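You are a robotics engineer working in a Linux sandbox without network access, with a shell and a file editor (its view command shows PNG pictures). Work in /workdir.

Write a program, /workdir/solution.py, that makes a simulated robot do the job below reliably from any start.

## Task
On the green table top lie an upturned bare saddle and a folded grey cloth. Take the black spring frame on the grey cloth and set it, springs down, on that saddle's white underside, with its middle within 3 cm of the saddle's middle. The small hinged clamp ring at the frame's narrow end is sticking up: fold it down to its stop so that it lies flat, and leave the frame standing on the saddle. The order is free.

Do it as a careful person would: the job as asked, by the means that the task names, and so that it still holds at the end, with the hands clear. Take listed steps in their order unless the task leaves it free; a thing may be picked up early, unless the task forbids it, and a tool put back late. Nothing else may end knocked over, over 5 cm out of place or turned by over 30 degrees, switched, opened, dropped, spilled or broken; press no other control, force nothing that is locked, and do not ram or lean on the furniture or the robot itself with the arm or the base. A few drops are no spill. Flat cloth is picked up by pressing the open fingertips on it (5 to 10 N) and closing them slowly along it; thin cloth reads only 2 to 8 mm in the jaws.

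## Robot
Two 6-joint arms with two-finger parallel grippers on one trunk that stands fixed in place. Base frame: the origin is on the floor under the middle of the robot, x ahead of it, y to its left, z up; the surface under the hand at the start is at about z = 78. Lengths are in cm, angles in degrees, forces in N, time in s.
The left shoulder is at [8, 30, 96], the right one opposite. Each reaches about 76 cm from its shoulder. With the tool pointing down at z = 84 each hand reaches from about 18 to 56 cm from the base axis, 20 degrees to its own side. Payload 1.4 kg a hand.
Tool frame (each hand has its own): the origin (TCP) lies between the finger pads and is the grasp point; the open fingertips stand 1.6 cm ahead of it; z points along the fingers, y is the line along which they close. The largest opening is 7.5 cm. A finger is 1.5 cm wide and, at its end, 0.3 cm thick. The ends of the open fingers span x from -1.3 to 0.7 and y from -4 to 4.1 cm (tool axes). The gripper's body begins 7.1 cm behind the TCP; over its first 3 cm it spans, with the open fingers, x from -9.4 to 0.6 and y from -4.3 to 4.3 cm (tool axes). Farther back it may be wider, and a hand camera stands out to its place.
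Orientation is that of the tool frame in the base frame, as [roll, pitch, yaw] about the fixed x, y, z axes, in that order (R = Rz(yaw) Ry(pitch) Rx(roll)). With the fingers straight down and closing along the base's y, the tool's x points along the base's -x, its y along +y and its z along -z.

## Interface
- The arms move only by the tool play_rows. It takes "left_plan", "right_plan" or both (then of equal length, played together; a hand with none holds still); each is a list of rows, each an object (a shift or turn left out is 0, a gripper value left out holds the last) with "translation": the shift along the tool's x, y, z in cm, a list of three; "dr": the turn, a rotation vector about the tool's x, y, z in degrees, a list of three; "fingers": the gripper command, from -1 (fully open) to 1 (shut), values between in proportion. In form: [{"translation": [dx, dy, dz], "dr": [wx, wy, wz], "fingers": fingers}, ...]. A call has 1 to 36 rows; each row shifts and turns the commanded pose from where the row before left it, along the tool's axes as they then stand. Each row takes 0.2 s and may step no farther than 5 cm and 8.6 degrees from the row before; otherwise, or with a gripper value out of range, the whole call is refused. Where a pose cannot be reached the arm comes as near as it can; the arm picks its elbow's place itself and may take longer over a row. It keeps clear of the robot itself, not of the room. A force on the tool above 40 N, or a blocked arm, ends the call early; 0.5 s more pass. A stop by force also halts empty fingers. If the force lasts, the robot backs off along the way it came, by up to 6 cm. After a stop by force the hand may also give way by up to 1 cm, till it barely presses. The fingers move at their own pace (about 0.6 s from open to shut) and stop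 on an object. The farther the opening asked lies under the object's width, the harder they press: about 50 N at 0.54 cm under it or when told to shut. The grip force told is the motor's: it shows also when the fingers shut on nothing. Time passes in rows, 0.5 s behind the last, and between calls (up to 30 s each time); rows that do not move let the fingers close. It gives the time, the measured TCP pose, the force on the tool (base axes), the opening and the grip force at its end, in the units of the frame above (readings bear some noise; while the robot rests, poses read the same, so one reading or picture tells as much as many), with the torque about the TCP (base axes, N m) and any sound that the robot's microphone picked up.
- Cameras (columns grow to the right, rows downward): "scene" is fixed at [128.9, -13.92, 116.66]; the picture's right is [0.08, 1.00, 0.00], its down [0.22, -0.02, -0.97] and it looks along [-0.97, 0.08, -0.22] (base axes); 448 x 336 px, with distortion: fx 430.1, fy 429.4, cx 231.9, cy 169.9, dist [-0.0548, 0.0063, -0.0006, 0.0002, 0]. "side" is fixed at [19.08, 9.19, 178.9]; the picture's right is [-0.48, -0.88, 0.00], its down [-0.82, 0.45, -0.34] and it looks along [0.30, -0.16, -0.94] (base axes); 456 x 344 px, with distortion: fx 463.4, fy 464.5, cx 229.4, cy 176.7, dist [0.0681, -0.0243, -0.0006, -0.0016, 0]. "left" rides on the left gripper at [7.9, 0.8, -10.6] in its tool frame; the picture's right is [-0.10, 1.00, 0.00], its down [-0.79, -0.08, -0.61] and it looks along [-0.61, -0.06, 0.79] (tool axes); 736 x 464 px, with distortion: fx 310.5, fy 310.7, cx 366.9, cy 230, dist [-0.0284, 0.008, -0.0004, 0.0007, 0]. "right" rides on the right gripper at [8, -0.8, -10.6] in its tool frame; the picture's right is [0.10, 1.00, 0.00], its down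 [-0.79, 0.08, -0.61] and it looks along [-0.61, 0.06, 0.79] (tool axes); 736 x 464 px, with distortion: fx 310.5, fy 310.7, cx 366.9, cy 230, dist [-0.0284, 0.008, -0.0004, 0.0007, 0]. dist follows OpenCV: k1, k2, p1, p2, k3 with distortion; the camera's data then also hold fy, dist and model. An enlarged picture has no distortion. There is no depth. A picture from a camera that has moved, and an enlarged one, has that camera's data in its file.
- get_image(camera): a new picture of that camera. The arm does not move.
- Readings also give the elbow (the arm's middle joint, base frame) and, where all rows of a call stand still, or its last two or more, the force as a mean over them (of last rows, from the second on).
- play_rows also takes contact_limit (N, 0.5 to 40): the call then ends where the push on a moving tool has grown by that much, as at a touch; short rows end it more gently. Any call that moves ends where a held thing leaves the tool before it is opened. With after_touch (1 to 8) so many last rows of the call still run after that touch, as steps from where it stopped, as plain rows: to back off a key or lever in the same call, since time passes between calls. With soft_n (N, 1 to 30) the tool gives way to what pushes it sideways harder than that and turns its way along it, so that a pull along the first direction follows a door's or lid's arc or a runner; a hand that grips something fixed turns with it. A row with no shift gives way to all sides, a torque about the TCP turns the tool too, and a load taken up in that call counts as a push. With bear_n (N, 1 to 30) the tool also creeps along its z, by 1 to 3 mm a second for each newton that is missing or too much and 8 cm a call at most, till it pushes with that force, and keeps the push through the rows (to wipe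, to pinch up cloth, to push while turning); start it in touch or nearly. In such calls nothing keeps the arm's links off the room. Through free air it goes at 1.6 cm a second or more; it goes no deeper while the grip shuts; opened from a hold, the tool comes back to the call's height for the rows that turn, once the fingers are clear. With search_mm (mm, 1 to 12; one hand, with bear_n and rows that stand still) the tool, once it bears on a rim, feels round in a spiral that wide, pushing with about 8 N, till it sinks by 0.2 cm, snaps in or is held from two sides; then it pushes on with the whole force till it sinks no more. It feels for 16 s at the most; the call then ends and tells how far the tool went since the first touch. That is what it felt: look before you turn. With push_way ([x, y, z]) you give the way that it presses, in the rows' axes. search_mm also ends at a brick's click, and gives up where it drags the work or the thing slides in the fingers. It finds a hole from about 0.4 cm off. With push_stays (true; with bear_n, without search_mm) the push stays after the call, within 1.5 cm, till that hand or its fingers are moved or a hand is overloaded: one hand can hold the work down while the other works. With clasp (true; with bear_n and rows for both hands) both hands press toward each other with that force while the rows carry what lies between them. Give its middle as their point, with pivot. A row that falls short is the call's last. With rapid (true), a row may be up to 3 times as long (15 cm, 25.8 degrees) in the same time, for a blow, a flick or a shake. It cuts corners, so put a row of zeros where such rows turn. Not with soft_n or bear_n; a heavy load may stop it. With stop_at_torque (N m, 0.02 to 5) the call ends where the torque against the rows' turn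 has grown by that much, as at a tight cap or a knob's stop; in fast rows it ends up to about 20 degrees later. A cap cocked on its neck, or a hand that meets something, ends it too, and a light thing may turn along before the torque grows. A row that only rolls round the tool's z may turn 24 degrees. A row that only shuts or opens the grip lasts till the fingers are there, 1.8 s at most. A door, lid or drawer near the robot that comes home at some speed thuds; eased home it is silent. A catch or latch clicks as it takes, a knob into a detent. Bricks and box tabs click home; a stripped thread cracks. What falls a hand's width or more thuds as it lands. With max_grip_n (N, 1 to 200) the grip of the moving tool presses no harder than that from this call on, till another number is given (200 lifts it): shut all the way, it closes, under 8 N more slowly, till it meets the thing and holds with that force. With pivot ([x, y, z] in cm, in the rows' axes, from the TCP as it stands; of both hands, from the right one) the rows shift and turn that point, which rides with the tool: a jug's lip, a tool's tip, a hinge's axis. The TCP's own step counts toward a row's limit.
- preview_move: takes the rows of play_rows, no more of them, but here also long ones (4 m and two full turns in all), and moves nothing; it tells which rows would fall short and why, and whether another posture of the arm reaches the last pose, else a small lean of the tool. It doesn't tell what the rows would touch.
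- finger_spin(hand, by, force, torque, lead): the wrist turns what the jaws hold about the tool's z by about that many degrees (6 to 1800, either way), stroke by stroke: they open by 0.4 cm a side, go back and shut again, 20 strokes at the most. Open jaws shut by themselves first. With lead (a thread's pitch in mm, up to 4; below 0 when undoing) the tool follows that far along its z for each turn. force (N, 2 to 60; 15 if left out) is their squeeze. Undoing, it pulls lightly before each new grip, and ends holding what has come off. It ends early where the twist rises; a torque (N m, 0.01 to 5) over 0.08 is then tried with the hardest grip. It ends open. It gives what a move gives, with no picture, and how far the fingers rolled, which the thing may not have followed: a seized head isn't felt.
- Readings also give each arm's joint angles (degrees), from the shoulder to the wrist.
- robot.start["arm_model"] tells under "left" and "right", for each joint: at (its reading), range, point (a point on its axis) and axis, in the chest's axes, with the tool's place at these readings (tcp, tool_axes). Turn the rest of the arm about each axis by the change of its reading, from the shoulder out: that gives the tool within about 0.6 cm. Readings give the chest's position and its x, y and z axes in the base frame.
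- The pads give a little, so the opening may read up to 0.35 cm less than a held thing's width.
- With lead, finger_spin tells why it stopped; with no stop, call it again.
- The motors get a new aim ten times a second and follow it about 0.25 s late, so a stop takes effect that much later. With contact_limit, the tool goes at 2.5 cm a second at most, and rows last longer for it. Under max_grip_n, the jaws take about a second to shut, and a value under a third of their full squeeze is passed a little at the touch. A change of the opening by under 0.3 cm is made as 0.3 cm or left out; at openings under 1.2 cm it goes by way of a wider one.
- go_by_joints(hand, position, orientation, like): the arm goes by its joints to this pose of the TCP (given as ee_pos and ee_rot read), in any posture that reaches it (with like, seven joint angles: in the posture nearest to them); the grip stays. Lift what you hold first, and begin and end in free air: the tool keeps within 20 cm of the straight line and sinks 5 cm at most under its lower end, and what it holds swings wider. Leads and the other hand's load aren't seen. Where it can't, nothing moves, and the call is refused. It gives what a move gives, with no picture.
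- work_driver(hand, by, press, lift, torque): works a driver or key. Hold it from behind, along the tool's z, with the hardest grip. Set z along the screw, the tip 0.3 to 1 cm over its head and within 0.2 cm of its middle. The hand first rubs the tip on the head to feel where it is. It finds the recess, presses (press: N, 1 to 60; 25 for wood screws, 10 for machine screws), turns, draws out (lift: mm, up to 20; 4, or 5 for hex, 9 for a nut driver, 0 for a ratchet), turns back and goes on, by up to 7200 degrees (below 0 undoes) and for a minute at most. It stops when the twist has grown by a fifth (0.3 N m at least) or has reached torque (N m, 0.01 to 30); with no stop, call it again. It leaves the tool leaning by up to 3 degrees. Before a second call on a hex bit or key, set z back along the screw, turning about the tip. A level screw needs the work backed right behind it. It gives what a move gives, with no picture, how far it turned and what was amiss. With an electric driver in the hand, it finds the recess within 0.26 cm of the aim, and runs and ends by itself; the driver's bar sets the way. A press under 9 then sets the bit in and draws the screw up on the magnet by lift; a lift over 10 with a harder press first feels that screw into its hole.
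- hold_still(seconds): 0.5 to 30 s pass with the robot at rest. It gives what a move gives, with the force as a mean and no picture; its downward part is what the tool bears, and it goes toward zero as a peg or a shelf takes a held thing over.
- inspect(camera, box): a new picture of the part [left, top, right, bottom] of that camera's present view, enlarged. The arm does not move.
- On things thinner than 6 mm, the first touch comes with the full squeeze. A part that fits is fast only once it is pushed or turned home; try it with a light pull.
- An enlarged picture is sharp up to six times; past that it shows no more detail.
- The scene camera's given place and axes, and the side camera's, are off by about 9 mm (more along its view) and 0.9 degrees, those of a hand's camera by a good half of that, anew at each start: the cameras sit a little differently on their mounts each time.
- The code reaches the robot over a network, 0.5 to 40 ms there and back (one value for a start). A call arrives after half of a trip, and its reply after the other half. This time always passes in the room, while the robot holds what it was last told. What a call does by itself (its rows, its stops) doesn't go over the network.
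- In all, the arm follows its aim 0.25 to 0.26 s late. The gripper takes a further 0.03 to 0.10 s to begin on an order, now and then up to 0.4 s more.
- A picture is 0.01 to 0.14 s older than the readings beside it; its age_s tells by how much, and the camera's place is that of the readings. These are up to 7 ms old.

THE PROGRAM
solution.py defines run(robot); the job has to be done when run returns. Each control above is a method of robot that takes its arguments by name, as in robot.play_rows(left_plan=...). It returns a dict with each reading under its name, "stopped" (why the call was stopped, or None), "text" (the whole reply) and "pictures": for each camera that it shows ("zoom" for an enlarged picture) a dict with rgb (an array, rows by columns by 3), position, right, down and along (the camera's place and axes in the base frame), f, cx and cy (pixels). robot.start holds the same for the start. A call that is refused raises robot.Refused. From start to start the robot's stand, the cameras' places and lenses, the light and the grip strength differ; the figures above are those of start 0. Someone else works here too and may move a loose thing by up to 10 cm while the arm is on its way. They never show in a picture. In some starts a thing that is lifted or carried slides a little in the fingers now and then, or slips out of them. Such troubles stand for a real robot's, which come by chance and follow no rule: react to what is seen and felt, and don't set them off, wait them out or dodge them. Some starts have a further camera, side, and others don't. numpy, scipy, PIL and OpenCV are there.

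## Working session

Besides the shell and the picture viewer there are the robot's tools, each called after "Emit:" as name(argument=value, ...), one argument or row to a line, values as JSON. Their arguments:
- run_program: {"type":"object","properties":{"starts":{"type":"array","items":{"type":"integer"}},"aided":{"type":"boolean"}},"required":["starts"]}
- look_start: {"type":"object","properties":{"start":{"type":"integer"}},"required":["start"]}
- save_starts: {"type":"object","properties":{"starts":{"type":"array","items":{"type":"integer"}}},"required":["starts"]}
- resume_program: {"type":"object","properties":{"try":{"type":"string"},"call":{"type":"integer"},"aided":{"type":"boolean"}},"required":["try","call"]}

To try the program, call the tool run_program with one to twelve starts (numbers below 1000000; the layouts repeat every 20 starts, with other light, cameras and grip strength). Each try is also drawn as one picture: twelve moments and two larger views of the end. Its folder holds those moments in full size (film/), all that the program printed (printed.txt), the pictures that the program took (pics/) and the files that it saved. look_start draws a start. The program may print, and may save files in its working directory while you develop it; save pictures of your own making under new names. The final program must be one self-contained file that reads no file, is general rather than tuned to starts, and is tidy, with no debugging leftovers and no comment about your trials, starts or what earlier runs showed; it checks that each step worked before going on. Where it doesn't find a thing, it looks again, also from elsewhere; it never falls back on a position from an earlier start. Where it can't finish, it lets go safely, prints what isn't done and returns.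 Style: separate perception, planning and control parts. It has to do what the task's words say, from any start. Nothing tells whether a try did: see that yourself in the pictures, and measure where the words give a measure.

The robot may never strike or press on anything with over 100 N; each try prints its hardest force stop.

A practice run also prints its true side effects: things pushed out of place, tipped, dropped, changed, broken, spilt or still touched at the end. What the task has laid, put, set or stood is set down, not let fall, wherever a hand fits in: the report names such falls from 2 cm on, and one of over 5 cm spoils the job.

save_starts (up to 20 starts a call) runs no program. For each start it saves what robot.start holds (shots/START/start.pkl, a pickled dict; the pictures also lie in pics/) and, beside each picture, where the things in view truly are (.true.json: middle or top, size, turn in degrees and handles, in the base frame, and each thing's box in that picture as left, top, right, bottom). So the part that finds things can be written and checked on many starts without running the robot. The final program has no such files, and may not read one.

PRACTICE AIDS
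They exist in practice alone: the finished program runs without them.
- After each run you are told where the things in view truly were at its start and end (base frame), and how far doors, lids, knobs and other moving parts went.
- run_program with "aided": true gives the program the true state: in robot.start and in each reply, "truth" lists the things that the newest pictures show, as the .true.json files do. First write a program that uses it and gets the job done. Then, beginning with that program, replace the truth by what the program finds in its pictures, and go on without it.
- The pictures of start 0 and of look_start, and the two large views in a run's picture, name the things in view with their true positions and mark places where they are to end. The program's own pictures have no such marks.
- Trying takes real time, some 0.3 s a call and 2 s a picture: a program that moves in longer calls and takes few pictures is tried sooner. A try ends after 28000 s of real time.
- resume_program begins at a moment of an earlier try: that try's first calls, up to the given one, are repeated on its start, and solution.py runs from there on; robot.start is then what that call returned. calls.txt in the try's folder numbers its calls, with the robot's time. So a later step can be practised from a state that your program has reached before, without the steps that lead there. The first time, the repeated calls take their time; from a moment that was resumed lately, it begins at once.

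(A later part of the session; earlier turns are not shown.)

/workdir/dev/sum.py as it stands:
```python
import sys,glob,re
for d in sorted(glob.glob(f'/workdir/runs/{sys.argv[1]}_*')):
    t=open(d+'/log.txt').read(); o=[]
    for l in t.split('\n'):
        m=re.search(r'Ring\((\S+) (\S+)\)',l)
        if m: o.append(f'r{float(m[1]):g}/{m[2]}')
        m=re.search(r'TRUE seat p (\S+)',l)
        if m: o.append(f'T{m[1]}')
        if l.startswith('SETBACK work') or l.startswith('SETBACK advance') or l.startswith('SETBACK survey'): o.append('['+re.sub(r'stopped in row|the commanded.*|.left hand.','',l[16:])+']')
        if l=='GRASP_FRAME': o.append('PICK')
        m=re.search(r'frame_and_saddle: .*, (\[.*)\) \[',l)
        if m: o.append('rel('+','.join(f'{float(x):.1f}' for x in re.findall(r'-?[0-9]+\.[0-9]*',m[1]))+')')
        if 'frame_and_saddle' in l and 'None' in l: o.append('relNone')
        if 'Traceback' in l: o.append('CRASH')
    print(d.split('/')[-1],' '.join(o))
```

Emit:
run_program(
  starts=[10,2,14,15,16,18,19,21,22,23,24,25],
  aided=true,
)

```text
start 10: the program ran to its end; ended at 88 s after 63 calls; force stops 0; side effects: none; picture: runs/011_start10/film.png
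truly, at the start (base frame, cm): spring frame middle [56.9, 18.0, 84.3], turned -90.0 degrees; bicycle saddle middle [55.9, -12.6, 82.4], turned -111.0 degrees; seat post clamp middle [58.6, 18.0, 89.3], turned to 80.0 degrees (shut 0.0, open 100.0); flange nut middle [51.0, -26.6, 78.3], turned -50.0 degrees; flange nut middle [55.1, -31.6, 78.3], turned -21.0 degrees; flange nut middle [57.0, -28.7, 78.3], turned -67.0 degrees; flange nut middle [57.2, -30.0, 78.3], turned -44.0 degrees; flange nut middle [58.9, -27.0, 78.3], turned -90.0 degrees; folded cleaning cloth middle [57.0, 18.0, 79.0], turned -90.0 degrees; torn bag of nuts middle [72.2, -33.7, 79.4]; water bottle middle [67.9, -60.0, 81.0], turned -53.0 degrees; bottle cap middle [59.3, -66.6, 81.0], turned -53.0 degrees
truly, at the end (base frame, cm): spring frame middle [55.2, -12.3, 90.1], turned -136.0 degrees; bicycle saddle middle [55.9, -12.6, 82.4], turned -111.0 degrees; seat post clamp middle [57.4, -14.6, 93.2], turned to -0.0 degrees (shut 0.0, open 100.0); flange nut middle [51.0, -26.6, 78.3], turned -50.0 degrees; flange nut middle [55.1, -31.6, 78.3], turned -21.0 degrees; flange nut middle [57.2, -30.0, 78.3], turned -44.0 degrees; flange nut middle [57.0, -28.7, 78.3], turned -67.0 degrees; flange nut middle [58.9, -27.0, 78.3], turned -90.0 degrees; folded cleaning cloth middle [57.0, 18.0, 79.0], turned -90.0 degrees; bottle cap middle [59.3, -66.6, 81.0], turned -53.0 degrees; torn bag of nuts middle [72.2, -33.7, 79.4]; water bottle middle [67.9, -60.0, 81.0], turned -53.0 degrees
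truly, parts that move: seat post clamp turns from 0 (shut) to 100 (open) degrees: 80 at the start, -0 to 80 on the way, -0 at the end; seat post clamp turns from 0 (shut) to 100 (open) degrees: 31.2 at the start, -0 to 31.2 on the way, -0 at the end; seat post clamp turns from 0 (shut) to 100 (open) degrees: -0 at the start, -0 to -0 on the way, -0 at the end; seat post clamp turns from 0 (shut) to 100 (open) degrees: -0 at the start, -0 to -0 on the way, -0 at the end; seat post clamp turns from 0 (shut) to 100 (open) degrees: -0 at the start, -0 to -0 on the way, -0 at the end

start 2: the program ran to its end; ended at 97 s after 67 calls; force stops 0; side effects: none; picture: runs/011_start2/film.png
truly, at the start (base frame, cm): spring frame middle [56.9, 13.0, 84.3], turned -90.0 degrees; bicycle saddle middle [55.9, -17.6, 82.4], turned -111.0 degrees; seat post clamp middle [58.6, 13.0, 89.3], turned to 80.0 degrees (shut 0.0, open 100.0); flange nut middle [51.0, -31.6, 78.3], turned -50.0 degrees; flange nut middle [55.1, -36.6, 78.3], turned -21.0 degrees; flange nut middle [57.0, -33.7, 78.3], turned -67.0 degrees; flange nut middle [57.2, -35.0, 78.3], turned -44.0 degrees; flange nut middle [58.9, -32.0, 78.3], turned -90.0 degrees; folded cleaning cloth middle [57.0, 13.0, 79.0], turned -90.0 degrees; torn bag of nuts middle [72.2, -38.7, 79.4]
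truly, at the end (base frame, cm): spring frame middle [55.8, -17.7, 90.1], turned -136.0 degrees; bicycle saddle middle [55.9, -17.6, 82.4], turned -111.0 degrees; seat post clamp middle [58.1, -20.0, 93.2], turned to -0.0 degrees (shut 0.0, open 100.0); flange nut middle [51.0, -31.6, 78.3], turned -50.0 degrees; flange nut middle [55.1, -36.6, 78.3], turned -21.0 degrees; flange nut middle [57.0, -33.7, 78.3], turned -67.0 degrees; flange nut middle [57.2, -35.0, 78.3], turned -44.0 degrees; flange nut middle [58.9, -32.0, 78.3], turned -90.0 degrees; folded cleaning cloth middle [57.0, 13.0, 79.0], turned -90.0 degrees; torn bag of nuts middle [72.2, -38.7, 79.4]
truly, parts that move: seat post clamp turns from 0 (shut) to 100 (open) degrees: 80 at the start, -0 to 80 on the way, -0 at the end; seat post clamp turns from 0 (shut) to 100 (open) degrees: 25.4 at the start, 8.5 to 25.4 on the way, 8.5 at the end; seat post clamp turns from 0 (shut) to 100 (open) degrees: -0 at the start, -0 to -0 on the way, -0 at the end; seat post clamp turns from 0 (shut) to 100 (open) degrees: -0 at the start, -0 to -0 on the way, -0 at the end; seat post clamp turns from 0 (shut) to 100 (open) degrees: 8.3 at the start, -0 to 8.3 on the way, -0 at the end; seat post clamp turns from 0 (shut) to 100 (open) degrees: -0 at the start, -0 to -0 on the way, -0 at the end

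start 14: the program ran to its end; ended at 203 s after 142 calls; force stops 0; side effects: spring frame was let fall 4 cm into its place; picture: runs/011_start14/film.png
truly, at the start (base frame, cm): spring frame middle [56.9, 13.0, 84.3], turned -90.0 degrees; bicycle saddle middle [55.9, -17.6, 82.4], turned -111.0 degrees; seat post clamp middle [58.6, 13.0, 89.3], turned to 80.0 degrees (shut 0.0, open 100.0); flange nut middle [51.0, -31.6, 78.3], turned -50.0 degrees; flange nut middle [55.1, -36.6, 78.3], turned -21.0 degrees; flange nut middle [57.0, -33.7, 78.3], turned -67.0 degrees; flange nut middle [57.2, -35.0, 78.3], turned -44.0 degrees; flange nut middle [58.9, -32.0, 78.3], turned -90.0 degrees; folded cleaning cloth middle [57.0, 13.0, 79.0], turned -90.0 degrees; torn bag of nuts middle [72.2, -38.7, 79.4]
truly, at the end (base frame, cm): spring frame middle [55.9, -16.7, 90.1], turned -82.0 degrees; bicycle saddle middle [56.2, -17.5, 82.4], turned -110.0 degrees; seat post clamp middle [59.1, -16.2, 93.2], turned to -0.0 degrees (shut 0.0, open 100.0); flange nut middle [51.0, -31.6, 78.3], turned -50.0 degrees; flange nut middle [55.1, -36.6, 78.3], turned -21.0 degrees; flange nut middle [57.0, -33.7, 78.3], turned -67.0 degrees; flange nut middle [57.2, -35.0, 78.3], turned -44.0 degrees; flange nut middle [58.9, -32.0, 78.3], turned -90.0 degrees; folded cleaning cloth middle [57.1, 13.1, 79.0], turned -90.0 degrees; torn bag of nuts middle [72.2, -38.7, 79.4]; bottle cap middle [59.3, -71.6, 81.0], turned -53.0 degrees
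truly, parts that move: seat post clamp turns from 0 (shut) to 100 (open) degrees: 80 at the start, -0 to 80 on the way, -0 at the end; seat post clamp turns from 0 (shut) to 100 (open) degrees: 25.3 at the start, -0 to 25.3 on the way, -0 at the end; seat post clamp turns from 0 (shut) to 100 (open) degrees: -0 at the start, -0 to -0 on the way, -0 at the end; seat post clamp turns from 0 (shut) to 100 (open) degrees: -0 at the start, -0 to -0 on the way, -0 at the end; seat post clamp turns from 0 (shut) to 100 (open) degrees: -0 at the start, -0 to -0 on the way, -0 at the end
Looking again: stopped in row 8 (left hand): the held thing left the tool; the commanded pose is now the measured one
Looking again: the right hand fell short of a pose
Looking again: stopped in row 1 (right hand): the held thing left the tool; the commanded pose is now the measured one

start 15: the program ran to its end; ended at 88 s after 63 calls; force stops 0; side effects: none; picture: runs/011_start15/film.png
truly, at the start (base frame, cm): spring frame middle [56.9, 18.0, 84.3], turned -90.0 degrees; bicycle saddle middle [55.9, -12.6, 82.4], turned -111.0 degrees; seat post clamp middle [58.6, 18.0, 89.3], turned to 80.0 degrees (shut 0.0, open 100.0); flange nut middle [51.0, -26.6, 78.3], turned -50.0 degrees; flange nut middle [55.1, -31.6, 78.3], turned -21.0 degrees; flange nut middle [57.0, -28.7, 78.3], turned -67.0 degrees; flange nut middle [57.2, -30.0, 78.3], turned -44.0 degrees; flange nut middle [58.9, -27.0, 78.3], turned -90.0 degrees; folded cleaning cloth middle [57.0, 18.0, 79.0], turned -90.0 degrees; torn bag of nuts middle [72.2, -33.7, 79.4]; water bottle middle [67.9, -60.0, 81.0], turned -53.0 degrees; bottle cap middle [59.3, -66.6, 81.0], turned -53.0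 degrees
truly, at the end (base frame, cm): spring frame middle [55.5, -13.1, 90.1], turned -137.0 degrees; bicycle saddle middle [55.9, -12.6, 82.4], turned -111.0 degrees; seat post clamp middle [57.7, -15.5, 93.2], turned to -0.0 degrees (shut 0.0, open 100.0); flange nut middle [51.0, -26.6, 78.3], turned -50.0 degrees; flange nut middle [55.1, -31.6, 78.3], turned -21.0 degrees; flange nut middle [57.2, -30.0, 78.3], turned -44.0 degrees; flange nut middle [57.0, -28.7, 78.3], turned -67.0 degrees; flange nut middle [58.9, -27.0, 78.3], turned -90.0 degrees; folded cleaning cloth middle [57.0, 18.0, 79.0], turned -90.0 degrees; bottle cap middle [59.3, -66.6, 81.0], turned -53.0 degrees; torn bag of nuts middle [72.2, -33.7, 79.4]; water bottle middle [67.9, -60.0, 81.0], turned -53.0 degrees
truly, parts that move: seat post clamp turns from 0 (shut) to 100 (open) degrees: 80 at the start, -0 to 80 on the way, -0 at the end; seat post clamp turns from 0 (shut) to 100 (open) degrees: 25.6 at the start, -0 to 25.6 on the way, -0 at the end; seat post clamp turns from 0 (shut) to 100 (open) degrees: -0 at the start, -0 to -0 on the way, -0 at the end; seat post clamp turns from 0 (shut) to 100 (open) degrees: -0 at the start, -0 to -0 on the way, -0 at the end; seat post clamp turns from 0 (shut) to 100 (open) degrees: -0 at the start, -0 to -0 on the way, -0 at the end

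start 16: the program ran to its end; ended at 88 s after 65 calls; force stops 0; side effects: none; picture: runs/011_start16/film.png
truly, at the start (base frame, cm): spring frame middle [56.9, 13.0, 84.3], turned -90.0 degrees; bicycle saddle middle [55.9, -17.6, 82.4], turned -111.0 degrees; seat post clamp middle [58.6, 13.0, 89.3], turned to 80.0 degrees (shut 0.0, open 100.0); flange nut middle [51.0, -31.6, 78.3], turned -50.0 degrees; flange nut middle [55.1, -36.6, 78.3], turned -21.0 degrees; flange nut middle [57.0, -33.7, 78.3], turned -67.0 degrees; flange nut middle [57.2, -35.0, 78.3], turned -44.0 degrees; flange nut middle [58.9, -32.0, 78.3], turned -90.0 degrees; folded cleaning cloth middle [57.0, 13.0, 79.0], turned -90.0 degrees; torn bag of nuts middle [72.2, -38.7, 79.4]
truly, at the end (base frame, cm): spring frame middle [55.6, -17.8, 90.1], turned -136.0 degrees; bicycle saddle middle [55.9, -17.6, 82.4], turned -111.0 degrees; seat post clamp middle [57.9, -20.2, 93.2], turned to -0.0 degrees (shut 0.0, open 100.0); flange nut middle [51.0, -31.6, 78.3], turned -50.0 degrees; flange nut middle [55.1, -36.6, 78.3], turned -21.0 degrees; flange nut middle [57.0, -33.7, 78.3], turned -67.0 degrees; flange nut middle [57.2, -35.0, 78.3], turned -44.0 degrees; flange nut middle [58.9, -32.0, 78.3], turned -90.0 degrees; folded cleaning cloth middle [57.0, 13.0, 79.0], turned -90.0 degrees; torn bag of nuts middle [72.2, -38.7, 79.4]
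truly, parts that move: seat post clamp turns from 0 (shut) to 100 (open) degrees: 80 at the start, -0 to 80 on the way, -0 at the end; seat post clamp turns from 0 (shut) to 100 (open) degrees: 19.8 at the start, -0 to 19.8 on the way, -0 at the end; seat post clamp turns from 0 (shut) to 100 (open) degrees: -0 at the start, -0 to -0 on the way, -0 at the end; seat post clamp turns from 0 (shut) to 100 (open) degrees: -0 at the start, -0 to -0 on the way, -0 at the end; seat post clamp turns from 0 (shut) to 100 (open) degrees: -0 at the start, -0 to -0 on the way, -0 at the end

start 18: the program ran to its end; ended at 176 s after 116 calls; force stops 0; side effects: none; picture: runs/011_start18/film.png
truly, at the start (base frame, cm): spring frame middle [56.9, 13.0, 84.3], turned -90.0 degrees; bicycle saddle middle [55.9, -17.6, 82.4], turned -111.0 degrees; seat post clamp middle [58.6, 13.0, 89.3], turned to 80.0 degrees (shut 0.0, open 100.0); flange nut middle [51.0, -31.6, 78.3], turned -50.0 degrees; flange nut middle [55.1, -36.6, 78.3], turned -21.0 degrees; flange nut middle [57.0, -33.7, 78.3], turned -67.0 degrees; flange nut middle [57.2, -35.0, 78.3], turned -44.0 degrees; flange nut middle [58.9, -32.0, 78.3], turned -90.0 degrees; folded cleaning cloth middle [57.0, 13.0, 79.0], turned -90.0 degrees; torn bag of nuts middle [72.2, -38.7, 79.4]
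truly, at the end (base frame, cm): spring frame middle [56.0, -17.9, 90.1], turned -136.0 degrees; bicycle saddle middle [55.9, -17.6, 82.4], turned -111.0 degrees; seat post clamp middle [58.3, -20.3, 93.2], turned to -0.0 degrees (shut 0.0, open 100.0); flange nut middle [51.0, -31.6, 78.3], turned -50.0 degrees; flange nut middle [55.1, -36.6, 78.3], turned -21.0 degrees; flange nut middle [57.0, -33.7, 78.3], turned -67.0 degrees; flange nut middle [57.2, -35.0, 78.3], turned -44.0 degrees; flange nut middle [58.9, -32.0, 78.3], turned -90.0 degrees; folded cleaning cloth middle [57.2, 13.0, 79.0], turned -90.0 degrees; torn bag of nuts middle [72.2, -38.7, 79.4]
truly, parts that move: seat post clamp turns from 0 (shut) to 100 (open) degrees: 80 at the start, -0 to 80 on the way, -0 at the end; seat post clamp turns from 0 (shut) to 100 (open) degrees: 32.3 at the start, 17.2 to 32.3 on the way, 17.2 at the end; seat post clamp turns from 0 (shut) to 100 (open) degrees: -0 at the start, -0 to -0 on the way, -0 at the end; seat post clamp turns from 0 (shut) to 100 (open) degrees: -0 at the start, -0 to -0 on the way, -0 at the end; seat post clamp turns from 0 (shut) to 100 (open) degrees: 3.4 at the start, 3.4 to 3.4 on the way, 3.4 at the end; seat post clamp turns from 0 (shut) to 100 (open) degrees: 3 at the start, -0 to 3 on the way, -0 at the end; seat post clamp turns from 0 (shut) to 100 (open) degrees: -0 at the start, -0 to -0 on the way, -0 at the end
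Looking again: stopped in row 9 (left hand): the held thing left the tool; the commanded pose is now the measured one
Looking again: no hand reaches both the spring frame and the saddle
Looking again: no hand reaches both the spring frame and the saddle

start 19: the program ran to its end; ended at 102 s after 72 calls; force stops 0; side effects: none; picture: runs/011_start19/film.png
truly, at the start (base frame, cm): spring frame middle [56.9, 13.0, 84.3], turned -90.0 degrees; bicycle saddle middle [55.9, -17.6, 82.4], turned -111.0 degrees; seat post clamp middle [58.6, 13.0, 89.3], turned to 80.0 degrees (shut 0.0, open 100.0); flange nut middle [51.0, -31.6, 78.3], turned -50.0 degrees; flange nut middle [55.1, -36.6, 78.3], turned -21.0 degrees; flange nut middle [57.0, -33.7, 78.3], turned -67.0 degrees; flange nut middle [57.2, -35.0, 78.3], turned -44.0 degrees; flange nut middle [58.9, -32.0, 78.3], turned -90.0 degrees; folded cleaning cloth middle [57.0, 13.0, 79.0], turned -90.0 degrees; torn bag of nuts middle [72.2, -38.7, 79.4]
truly, at the end (base frame, cm): spring frame middle [55.5, -17.8, 90.1], turned -136.0 degrees; bicycle saddle middle [55.9, -17.6, 82.4], turned -111.0 degrees; seat post clamp middle [57.8, -20.2, 93.2], turned to -0.0 degrees (shut 0.0, open 100.0); flange nut middle [51.0, -31.6, 78.3], turned -50.0 degrees; flange nut middle [55.1, -36.6, 78.3], turned -21.0 degrees; flange nut middle [57.0, -33.7, 78.3], turned -67.0 degrees; flange nut middle [57.2, -35.0, 78.3], turned -44.0 degrees; flange nut middle [58.9, -32.0, 78.3], turned -90.0 degrees; folded cleaning cloth middle [57.0, 13.0, 79.0], turned -90.0 degrees; torn bag of nuts middle [72.2, -38.7, 79.4]; bottle cap middle [59.3, -71.6, 81.0], turned -53.0 degrees
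truly, parts that move: seat post clamp turns from 0 (shut) to 100 (open) degrees: 80 at the start, -0 to 80 on the way, -0 at the end; seat post clamp turns from 0 (shut) to 100 (open) degrees: 23.6 at the start, 7.8 to 23.6 on the way, 7.8 at the end; seat post clamp turns from 0 (shut) to 100 (open) degrees: -0 at the start, -0 to -0 on the way, -0 at the end; seat post clamp turns from 0 (shut) to 100 (open) degrees: -0 at the start, -0 to -0 on the way, -0 at the end; seat post clamp turns from 0 (shut) to 100 (open) degrees: 7.4 at the start, -0 to 7.4 on the way, -0 at the end; seat post clamp turns from 0 (shut) to 100 (open) degrees: -0 at the start, -0 to -0 on the way, -0 at the end

start 21: the program ran to its end; ended at 81 s after 58 calls; force stops 0; side effects: none; picture: runs/011_start21/film.png
truly, at the start (base frame, cm): spring frame middle [56.9, 18.0, 84.3], turned -90.0 degrees; bicycle saddle middle [55.9, -12.6, 82.4], turned -111.0 degrees; seat post clamp middle [58.6, 18.0, 89.3], turned to 80.0 degrees (shut 0.0, open 100.0); flange nut middle [51.0, -26.6, 78.3], turned -50.0 degrees; flange nut middle [55.1, -31.6, 78.3], turned -21.0 degrees; flange nut middle [57.0, -28.7, 78.3], turned -67.0 degrees; flange nut middle [57.2, -30.0, 78.3], turned -44.0 degrees; flange nut middle [58.9, -27.0, 78.3], turned -90.0 degrees; folded cleaning cloth middle [57.0, 18.0, 79.0], turned -90.0 degrees; torn bag of nuts middle [72.2, -33.7, 79.4]; water bottle middle [67.9, -60.0, 81.0], turned -53.0 degrees
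truly, at the end (base frame, cm): spring frame middle [55.5, -13.1, 90.1], turned -136.0 degrees; bicycle saddle middle [55.9, -12.6, 82.4], turned -111.0 degrees; seat post clamp middle [57.8, -15.5, 93.2], turned to -0.0 degrees (shut 0.0, open 100.0); flange nut middle [51.0, -26.6, 78.3], turned -50.0 degrees; flange nut middle [55.1, -31.6, 78.3], turned -21.0 degrees; flange nut middle [57.2, -30.0, 78.3], turned -44.0 degrees; flange nut middle [57.0, -28.7, 78.3], turned -67.0 degrees; flange nut middle [58.9, -27.0, 78.3], turned -90.0 degrees; folded cleaning cloth middle [57.0, 18.0, 79.0], turned -90.0 degrees; bottle cap middle [59.3, -66.6, 81.0], turned -53.0 degrees; torn bag of nuts middle [72.2, -33.7, 79.4]; water bottle middle [67.9, -60.0, 81.0], turned -53.0 degrees
truly, parts that move: seat post clamp turns from 0 (shut) to 100 (open) degrees: 80 at the start, -0 to 80 on the way, -0 at the end; seat post clamp turns from 0 (shut) to 100 (open) degrees: 28.4 at the start, -0 to 28.4 on the way, -0 at the end; seat post clamp turns from 0 (shut) to 100 (open) degrees: -0 at the start, -0 to -0 on the way, -0 at the end; seat post clamp turns from 0 (shut) to 100 (open) degrees: -0 at the start, -0 to -0 on the way, -0 at the end; seat post clamp turns from 0 (shut) to 100 (open) degrees: -0 at the start, -0 to -0 on the way, -0 at the end

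start 22: the program ran to its end; ended at 95 s after 68 calls; force stops 0; side effects: none; picture: runs/011_start22/film.png
truly, at the start (base frame, cm): spring frame middle [56.9, 13.0, 84.3], turned -90.0 degrees; bicycle saddle middle [55.9, -17.6, 82.4], turned -111.0 degrees; seat post clamp middle [58.6, 13.0, 89.3], turned to 80.0 degrees (shut 0.0, open 100.0); flange nut middle [51.0, -31.6, 78.3], turned -50.0 degrees; flange nut middle [55.1, -36.6, 78.3], turned -21.0 degrees; flange nut middle [57.0, -33.7, 78.3], turned -67.0 degrees; flange nut middle [57.2, -35.0, 78.3], turned -44.0 degrees; flange nut middle [58.9, -32.0, 78.3], turned -90.0 degrees; folded cleaning cloth middle [57.0, 13.0, 79.0], turned -90.0 degrees; torn bag of nuts middle [72.2, -38.7, 79.4]
truly, at the end (base frame, cm): spring frame middle [56.0, -17.8, 90.1], turned -135.0 degrees; bicycle saddle middle [55.9, -17.6, 82.4], turned -111.0 degrees; seat post clamp middle [58.3, -20.1, 93.2], turned to -0.0 degrees (shut 0.0, open 100.0); flange nut middle [51.0, -31.6, 78.3], turned -50.0 degrees; flange nut middle [55.1, -36.6, 78.3], turned -21.0 degrees; flange nut middle [57.0, -33.7, 78.3], turned -67.0 degrees; flange nut middle [57.2, -35.0, 78.3], turned -44.0 degrees; flange nut middle [58.9, -32.0, 78.3], turned -90.0 degrees; folded cleaning cloth middle [57.0, 13.0, 79.0], turned -90.0 degrees; torn bag of nuts middle [72.2, -38.7, 79.4]; bottle cap middle [59.3, -71.6, 81.0], turned -53.0 degrees
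truly, parts that move: seat post clamp turns from 0 (shut) to 100 (open) degrees: 80 at the start, -0 to 80 on the way, -0 at the end; seat post clamp turns from 0 (shut) to 100 (open) degrees: 27.7 at the start, 6.7 to 27.7 on the way, 6.7 at the end; seat post clamp turns from 0 (shut) to 100 (open) degrees: -0 at the start, -0 to -0 on the way, -0 at the end; seat post clamp turns from 0 (shut) to 100 (open) degrees: -0 at the start, -0 to -0 on the way, -0 at the end; seat post clamp turns from 0 (shut) to 100 (open) degrees: 6.9 at the start, -0 to 6.9 on the way, -0 at the end; seat post clamp turns from 0 (shut) to 100 (open) degrees: -0 at the start, -0 to -0 on the way, -0 at the end

start 23: the program ran to its end; ended at 89 s after 63 calls; force stops 0; side effects: none; picture: runs/011_start23/film.png
truly, at the start (base frame, cm): spring frame middle [51.9, 13.0, 84.3], turned -90.0 degrees; bicycle saddle middle [50.9, -17.6, 82.4], turned -111.0 degrees; seat post clamp middle [53.6, 13.0, 89.3], turned to 80.0 degrees (shut 0.0, open 100.0); flange nut middle [46.0, -31.6, 78.3], turned -50.0 degrees; flange nut middle [52.0, -33.7, 78.3], turned -67.0 degrees; flange nut middle [52.2, -35.0, 78.3], turned -44.0 degrees; flange nut middle [53.9, -32.0, 78.3], turned -90.0 degrees; folded cleaning cloth middle [52.0, 13.0, 79.0], turned -90.0 degrees; torn bag of nuts middle [67.2, -38.7, 79.4]; water bottle middle [62.9, -65.0, 81.0], turned -53.0 degrees
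truly, at the end (base frame, cm): spring frame middle [50.1, -17.6, 90.1], turned -135.0 degrees; bicycle saddle middle [50.9, -17.6, 82.4], turned -111.0 degrees; seat post clamp middle [52.4, -19.9, 93.2], turned to -0.0 degrees (shut 0.0, open 100.0); flange nut middle [46.0, -31.6, 78.3], turned -50.0 degrees; flange nut middle [50.1, -36.6, 78.3], turned -21.0 degrees; flange nut middle [52.0, -33.7, 78.3], turned -67.0 degrees; flange nut middle [52.2, -35.0, 78.3], turned -44.0 degrees; flange nut middle [53.9, -32.0, 78.3], turned -90.0 degrees; folded cleaning cloth middle [51.9, 13.0, 79.0], turned -90.0 degrees; torn bag of nuts middle [67.2, -38.7, 79.4]; bottle cap middle [54.3, -71.6, 81.0], turned -53.0 degrees; water bottle middle [62.9, -65.0, 81.0], turned -53.0 degrees
truly, parts that move: seat post clamp turns from 0 (shut) to 100 (open) degrees: 80 at the start, 0 to 80 on the way, -0 at the end; seat post clamp turns from 0 (shut) to 100 (open) degrees: 27.9 at the start, 18 to 27.9 on the way, 18 at the end; seat post clamp turns from 0 (shut) to 100 (open) degrees: -0 at the start, -0 to -0 on the way, -0 at the end; seat post clamp turns from 0 (shut) to 100 (open) degrees: -0 at the start, -0 to -0 on the way, -0 at the end; seat post clamp turns from 0 (shut) to 100 (open) degrees: -0 at the start, -0 to -0 on the way, -0 at the end; seat post clamp turns from 0 (shut) to 100 (open) degrees: 0 at the start, 0 to 0 on the way, 0 at the end

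start 24: the program ran to its end; ended at 89 s after 63 calls; force stops 0; side effects: none; picture: runs/011_start24/film.png
truly, at the start (base frame, cm): spring frame middle [56.9, 18.0, 84.3], turned -90.0 degrees; bicycle saddle middle [55.9, -12.6, 82.4], turned -111.0 degrees; seat post clamp middle [58.6, 18.0, 89.3], turned to 80.0 degrees (shut 0.0, open 100.0); flange nut middle [51.0, -26.6, 78.3], turned -50.0 degrees; flange nut middle [55.1, -31.6, 78.3], turned -21.0 degrees; flange nut middle [57.0, -28.7, 78.3], turned -67.0 degrees; flange nut middle [57.2, -30.0, 78.3], turned -44.0 degrees; flange nut middle [58.9, -27.0, 78.3], turned -90.0 degrees; folded cleaning cloth middle [57.0, 18.0, 79.0], turned -90.0 degrees; torn bag of nuts middle [72.2, -33.7, 79.4]; water bottle middle [67.9, -60.0, 81.0], turned -53.0 degrees; bottle cap middle [59.3, -66.6, 81.0], turned -53.0 degrees
truly, at the end (base frame, cm): spring frame middle [55.5, -12.1, 90.1], turned -137.0 degrees; bicycle saddle middle [55.9, -12.6, 82.4], turned -111.0 degrees; seat post clamp middle [57.8, -14.5, 93.2], turned to -0.0 degrees (shut 0.0, open 100.0); flange nut middle [51.0, -26.6, 78.3], turned -50.0 degrees; flange nut middle [55.1, -31.6, 78.3], turned -21.0 degrees; flange nut middle [57.2, -30.0, 78.3], turned -44.0 degrees; flange nut middle [57.0, -28.7, 78.3], turned -67.0 degrees; flange nut middle [58.9, -27.0, 78.3], turned -90.0 degrees; folded cleaning cloth middle [57.0, 18.0, 79.0], turned -90.0 degrees; torn bag of nuts middle [72.2, -33.7, 79.4]; bottle cap middle [59.3, -66.6, 81.0], turned -53.0 degrees; water bottle middle [67.9, -60.0, 81.0], turned -53.0 degrees
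truly, parts that move: seat post clamp turns from 0 (shut) to 100 (open) degrees: 80 at the start, -0 to 80 on the way, -0 at the end; seat post clamp turns from 0 (shut) to 100 (open) degrees: 37.8 at the start, 19.5 to 37.8 on the way, 19.5 at the end; seat post clamp turns from 0 (shut) to 100 (open) degrees: -0 at the start, -0 to -0 on the way, -0 at the end; seat post clamp turns from 0 (shut) to 100 (open) degrees: -0 at the start, -0 to -0 on the way, -0 at the end; seat post clamp turns from 0 (shut) to 100 (open) degrees: -0 at the start, -0 to -0 on the way, -0 at the end; seat post clamp turns from 0 (shut) to 100 (open) degrees: -0 at the start, -0 to -0 on the way, -0 at the end

start 25: the program ran to its end; ended at 100 s after 76 calls; force stops 0; side effects: none; picture: runs/011_start25/film.png
truly, at the start (base frame, cm): spring frame middle [56.9, 13.0, 84.3], turned -90.0 degrees; bicycle saddle middle [55.9, -17.6, 82.4], turned -111.0 degrees; seat post clamp middle [58.6, 13.0, 89.3], turned to 80.0 degrees (shut 0.0, open 100.0); flange nut middle [51.0, -31.6, 78.3], turned -50.0 degrees; flange nut middle [55.1, -36.6, 78.3], turned -21.0 degrees; flange nut middle [57.0, -33.7, 78.3], turned -67.0 degrees; flange nut middle [57.2, -35.0, 78.3], turned -44.0 degrees; flange nut middle [58.9, -32.0, 78.3], turned -90.0 degrees; folded cleaning cloth middle [57.0, 13.0, 79.0], turned -90.0 degrees; torn bag of nuts middle [72.2, -38.7, 79.4]
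truly, at the end (base frame, cm): spring frame middle [56.0, -18.3, 90.1], turned -136.0 degrees; bicycle saddle middle [55.9, -17.6, 82.4], turned -111.0 degrees; seat post clamp middle [58.3, -20.6, 93.2], turned to -0.0 degrees (shut 0.0, open 100.0); flange nut middle [51.0, -31.6, 78.3], turned -50.0 degrees; flange nut middle [55.1, -36.6, 78.3], turned -21.0 degrees; flange nut middle [57.0, -33.7, 78.3], turned -67.0 degrees; flange nut middle [57.2, -35.0, 78.3], turned -44.0 degrees; flange nut middle [58.9, -32.0, 78.3], turned -90.0 degrees; folded cleaning cloth middle [57.0, 13.0, 79.0], turned -90.0 degrees; torn bag of nuts middle [72.2, -38.7, 79.4]
truly, parts that move: seat post clamp turns from 0 (shut) to 100 (open) degrees: 80 at the start, -0 to 80 on the way, -0 at the end; seat post clamp turns from 0 (shut) to 100 (open) degrees: 20.9 at the start, -0 to 20.9 on the way, -0 at the end; seat post clamp turns from 0 (shut) to 100 (open) degrees: -0 at the start, -0 to -0 on the way, -0 at the end; seat post clamp turns from 0 (shut) to 100 (open) degrees: -0 at the start, -0 to -0 on the way, -0 at the end; seat post clamp turns from 0 (shut) to 100 (open) degrees: -0 at the start, -0 to -0 on the way, -0 at the end
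```

```bash
cd /workdir; python3 dev/sum.py 011
```

```text
011_start10 T80.0 r81/1.8 r81/2.9 T31.1 r24/2.0 T-0.0 r0/2.5 r0/2.7 PICK rel(-10.1,29.0,3.0,18.5,1.8) rel(0.7,-1.0,4.4,-28.8,3.0) rel(-0.8,-0.7,1.7,-26.3,2.9) r-3/2.8 rel(-0.8,0.1,-0.1,-28.4,0.8)
011_start14 T80.0 r81/1.2 r81/1.0 T25.3 r27/2.0 T-0.0 r0/2.6 r0/3.0 PICK [ 8 : the held thing left the tool; ] r0/2.8 r-1.5/1.2 PICK rel(-11.4,30.0,2.8,22.7,1.5) [the right hand fell short of a pose] r0/2.6 r-1.5/2.6 PICK relNone [ 1 (right hand): the held thing left the tool; ] r-3/2.5 r-1.5/2.8 PICK rel(-0.4,3.1,2.4,-12.0,3.2) rel(1.1,-0.3,6.0,29.8,6.1) rel(-0.6,-0.1,3.8,27.1,2.8) r-3/2.8 rel(-0.6,0.6,-0.0,26.7,0.5)
011_start15 T80.0 r81/1.3 r84/1.5 T25.6 r24/1.5 T-0.0 r1.5/2.7 r0/2.4 PICK rel(-9.5,28.8,2.9,20.1,1.5) rel(-1.7,0.9,4.8,-26.7,0.3) rel(-0.0,0.1,4.4,-26.7,0.3) r-3/2.8 rel(-0.2,-0.6,-0.0,-29.0,0.6)
011_start16 T80.0 r81/1.2 r81/1.3 T19.7 r15/2.2 T-0.0 r0/2.3 r-3/2.4 PICK rel(-9.7,29.2,2.5,19.3,1.7) rel(1.1,0.3,5.5,-23.6,4.6) rel(-0.3,-0.2,4.2,-27.5,0.4) r-3/2.5 rel(-0.3,-0.2,-0.3,-27.4,0.9)
011_start18 T80.0 r81/1.5 r81/2.8 T32.2 r33/1.7 T3.0 r3/2.7 T-0.0 r0/2.6 r0/2.9 PICK [ 9 : the held thing left the tool; ] r-3/0.7 r-1.5/1.3 [no hand reaches both the spring frame and the saddle] r-4.5/0.7 r-1.5/1.4 [no hand reaches both the spring frame and the saddle] r-4.5/0.9 r-3/0.5 PICK rel(-14.0,29.1,3.1,21.6,2.2) rel(-1.3,-0.2,4.7,-27.5,0.9) rel(-0.7,-0.8,4.6,-27.0,0.7) r-3/1.3 rel(0.2,-0.2,-0.0,-26.9,0.5)
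011_start19 T80.0 r81/3.1 r78/1.5 T23.6 r24/1.7 T7.4 r4.5/2.1 T-0.0 r0/2.9 r0/2.8 PICK rel(-9.8,28.9,2.4,20.7,2.0) rel(-1.7,1.2,1.1,-26.4,6.4) rel(-1.7,0.9,0.8,-26.4,5.9) rel(-0.5,0.1,1.0,-26.2,2.2) r-3/2.2 rel(-0.0,-0.4,0.0,-27.0,0.3)
011_start2 T80.0 r81/1.9 r78/2.5 T24.0 r24/1.6 T8.3 r7.5/2.2 T-0.0 r0/2.5 r0/2.7 PICK rel(-10.0,28.8,3.0,19.7,1.2) rel(0.4,2.8,4.5,-28.4,0.6) rel(-0.7,-0.8,4.6,-26.7,0.6) r-1.5/2.6 rel(-0.2,-0.2,0.0,-27.8,0.4)
011_start21 T80.0 r81/2.5 r81/1.3 T28.4 r21/1.7 T-0.0 r0/2.6 r0/3.0 PICK rel(-9.8,29.5,2.5,18.9,1.3) rel(0.0,-0.7,5.3,-26.1,0.6) r-3/2.4 rel(-0.1,-0.5,-0.0,-27.5,0.5)
011_start22 T80.0 r81/2.5 r81/1.3 T27.7 r27/2.1 T6.9 r6/2.4 T-0.0 r1.5/2.9 r0/2.9 PICK rel(-9.6,28.8,2.9,20.1,1.8) rel(-0.2,1.5,4.9,-26.2,0.8) rel(-0.6,-0.2,4.0,-28.6,0.4) r-3/2.4 rel(0.2,-0.2,0.0,-27.4,0.5)
011_start23 T80.0 r81/1.7 r81/1.5 T27.9 r21/1.7 T0.0 r0/2.3 r0/2.3 PICK rel(-9.9,29.4,2.9,19.8,0.2) rel(0.6,0.7,4.9,-26.4,1.4) rel(-0.3,-0.3,2.4,-28.1,0.3) r-3/2.7 rel(-0.8,-0.2,-0.1,-27.5,1.0)
011_start24 T80.0 r81/1.4 r84/1.1 T37.8 r39/2.2 T-0.0 r0/2.4 r-3/2.5 PICK rel(-12.3,28.4,4.2,21.7,1.8) rel(0.0,-1.0,4.0,-31.6,2.9) rel(-0.4,-0.7,2.8,-24.5,0.8) r-3/2.4 rel(-0.6,-0.0,-0.1,-29.4,0.8)
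011_start25 T80.0 r81/1.6 r81/2.0 T20.9 r18/2.6 T-0.0 r0/2.6 r0/2.5 PICK rel(-9.8,29.5,2.8,17.9,1.7) rel(0.4,1.4,1.9,-26.5,1.7) rel(2.0,0.3,6.4,-26.4,3.6) rel(-2.1,-0.6,1.5,-27.9,3.9) rel(-0.6,-0.2,4.3,-27.2,0.5) r-3/2.4 rel(0.4,-0.7,-0.0,-25.9,0.2)
```

```bash
cd /workdir && ls && wc -l src/* && cat src/a_head.py src/b_shapes.py
```

```text
dev
m_scene.png
m_side.png
pics
runs
shots
solution.py
src
start0
v.png
   73 src/a_head.py
  103 src/b_shapes.py
  354 src/c_vision.py
  100 src/d_scene.py
  192 src/e_plan.py
  138 src/f_control.py
  241 src/g_job.py
 1201 total
"""Fold the clamp ring of a saddle's spring frame flat and stand the frame on the upturned saddle.

Lengths are in cm, angles in degrees; a pose is a 4 x 4 matrix in the robot's base frame.
"""
from collections import namedtuple
from contextlib import suppress
from functools import partial

import cv2
import numpy as np
from scipy.ndimage import map_coordinates
from scipy.spatial.transform import Rotation

TABLE_Z = 78.0
HANDS = ("left", "right")


# ----------------------------------------------------------------------------------------------
# Geometry
# ----------------------------------------------------------------------------------------------

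def make_pose(rotation=np.eye(3), position=(0, 0, 0)):
    pose = np.eye(4)
    pose[:3, :3], pose[:3, 3] = rotation, position
    return pose


def shift(x, y, z):
    return make_pose(position=(x, y, z))


def turn(axis, angle):
    return make_pose(Rotation.from_euler(axis, angle, degrees=True).as_matrix())


def inverse(pose):
    return make_pose(pose[:3, :3].T, -pose[:3, :3].T @ pose[:3, 3])


def apply(pose, points):
    return np.asarray(points, float) @ pose[:3, :3].T + pose[:3, 3]


def difference(a, b):
    """Shift and rotation vector, in base axes, that take pose b to pose a."""
    rotation = Rotation.from_matrix(a[:3, :3] @ b[:3, :3].T).as_rotvec(degrees=True)
    return np.r_[a[:3, 3] - b[:3, 3], rotation]


def displaced(pose, change):
    """The pose after a shift and a turn about its own origin, as difference() gives them."""
    rotation = Rotation.from_rotvec(change[3:], degrees=True).as_matrix()
    return make_pose(rotation @ pose[:3, :3], pose[:3, 3] + change[:3])


def gap(a, b):
    """Distance and angle between two poses."""
    change = difference(a, b)
    return np.linalg.norm(change[:3]), np.linalg.norm(change[3:])


def heading(pose):
    return np.degrees(np.arctan2(pose[1, 0] - pose[0, 1], pose[0, 0] + pose[1, 1]))


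def lean(pose):
    return np.degrees(np.arccos(np.clip(pose[2, 2], -1, 1)))


def levelled(pose):
    return shift(*pose[:3, 3]) @ turn("z", heading(pose))


# ----------------------------------------------------------------------------------------------
# Perception: the shapes of the parts
# ----------------------------------------------------------------------------------------------
# The spring frame and the saddle have their origins in the middle of the plane where they meet,
# x toward the narrow end and z up.

RAIL_Z = 7.0
RAIL_SPAN = 5.1
HINGE = np.array([1.4, 0.0, 7.3])
RING_MIDDLE, RING_RADIUS, RING_HALF_DEPTH = 2.2, 1.46, 1.0
SPRINGS = ((-5.9, 5.5, 2.42), (-5.9, -5.5, -0.66), (5.95, 3.3, 3.32), (5.95, -3.3, 0.18))  # x, y, phase
PAN_HEIGHT, RIM_HEIGHT, RIM_INSET = 7.8, 0.8, 0.62
PAN_RADII = (12.7, 13.2, 11.7, 10.2, 9.5, 9.3, 9.4, 10.2, 10.8, 11.4, 11.8, 12.3,
             12.5, 12.1, 11.9, 11.5, 10.8, 9.8, 9.6, 9.3, 9.9, 10.5, 12.2, 13.0)

Shape = namedtuple("Shape", "wires solids")  # wires: (points, radius); solids: corners of convex pieces


def circle(radius, count=16):
    angles = np.linspace(0, 2 * np.pi, count, endpoint=False)
    return np.reshape(radius, (-1, 1)) * np.c_[np.cos(angles), np.sin(angles)]


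def disc_stack(axis, middle, levels):
    """Corners of a convex turned part; levels holds (place along the axis, radius)."""
    return np.vstack([np.insert(circle(radius) + middle, axis, place, axis=1) for place, radius in levels])


def coil(x, y, phase):
    turns = 4.82
    along = np.linspace(0, turns, 88)
    radius = np.interp(np.minimum(along, turns - along), (0.73, 1.54), (0.59, 2.1))
    angle = phase + 2 * np.pi * along
    height = np.interp(along, (1.22, turns - 1.22), (0.23, 5.74))
    return np.c_[x + radius * np.cos(angle), y + radius * np.sin(angle), height]


def resampled(corners, step=0.7):
    corners = np.asarray(corners, float)
    way = np.r_[0, np.cumsum(np.linalg.norm(np.diff(corners, axis=0), axis=1))]
    stops = np.linspace(0, way[-1], int(way[-1] / step) + 2)
    return np.stack([np.interp(stops, way, column) for column in corners.T], axis=1)


def frame_body():
    """The spring frame without its ring."""
    wires, solids = [], []
    for x, y, phase in SPRINGS:
        wires.append((coil(x, y, phase), 0.22))
        solids.append(disc_stack(2, (x, y), ((6.13, 1.0), (6.5, 1.0), (7.0, 0.35))))
        solids.append(disc_stack(2, (x, y), ((5.3, 0.65), (6.1, 0.65))))
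    for side in (1, -1):
        rail = np.array([(-6.1, 5.33, 6.55), (-4.07, 2.44, 6.7), (-2.4, 2.27, 6.95),
                         (2.97, 2.22, 7.1), (5.05, 2.48, 6.4), (6.03, 2.51, 6.37)]) * (1, side, 1)
        wires.append((resampled(rail), 0.29))
        wires.append((resampled([(-0.5, 2.3 * side, 7.25), (3.3, 2.3 * side, 7.25)]), 0.52))
        solids.append(disc_stack(1, HINGE[::2], ((1.41 * side, 1.34), (2.87 * side, 1.34))))
        solids.append(disc_stack(1, HINGE[::2], ((2.5 * side, 0.69), (3.89 * side, 0.69))))
    across = np.linspace(-1, 1, 15)
    wires.append((np.c_[-6.6 + 1.2 * across ** 2, 4.9 * across, np.full(15, 5.95)], 0.21))
    wires.append((resampled([(6.43, -3, 6.0), (6.43, 3, 6.0)]), 0.21))
    wires.append((resampled([HINGE - (0, 1.5, 0), HINGE + (0, 1.5, 0)]), 0.4))
    return Shape(wires, solids)


def ring_axes(angle):
    """The ring's place in the frame at a hinge angle (0 is flat): x runs from the hinge through the ring."""
    return shift(*HINGE) @ turn("y", -angle)


def ring_solids(angle):
    arc = np.linspace(-2.55, 2.55, 15)
    wall = np.c_[RING_MIDDLE + RING_RADIUS * np.cos(arc), RING_RADIUS * np.sin(arc)]
    wall = np.vstack([(-0.7, -0.93), wall, (-0.7, 0.93)])
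    inner = wall + (np.array([RING_MIDDLE, 0]) - wall) * 0.11
    return [apply(ring_axes(angle), [(*corner, z) for corner in (*wall[i:i + 2], *inner[i:i + 2])
                                     for z in (-RING_HALF_DEPTH, RING_HALF_DEPTH)])
            for i in range(len(wall) - 1)]


FRAME_BODY = frame_body()


def frame_shape(ring_angle=None):
    if ring_angle is None:
        return FRAME_BODY
    return Shape(FRAME_BODY.wires, FRAME_BODY.solids + ring_solids(ring_angle))


PAN_EDGE = np.c_[circle(PAN_RADII, len(PAN_RADII)), np.zeros(len(PAN_RADII))]
RIM_EDGE = np.c_[circle(np.add(PAN_RADII, RIM_INSET), len(PAN_RADII)), np.full(len(PAN_RADII), RIM_HEIGHT)]


FINGER_SECTIONS = ((1.5, -0.4, 0.15), (-2.5, -3.9, 1.2), (-7.0, -7.8, 2.0))  # tool z, far edge's x, thickness
FINGER_NEAR_EDGE = 0.68


def finger_shape(opening):
    """Both fingers in the tool's axes."""
    return Shape([], [np.array([(x, side * (opening / 2 + y), z) for z, far, thick in FINGER_SECTIONS
                                for x in (far, FINGER_NEAR_EDGE) for y in (0, thick)]) for side in (1, -1)])
```

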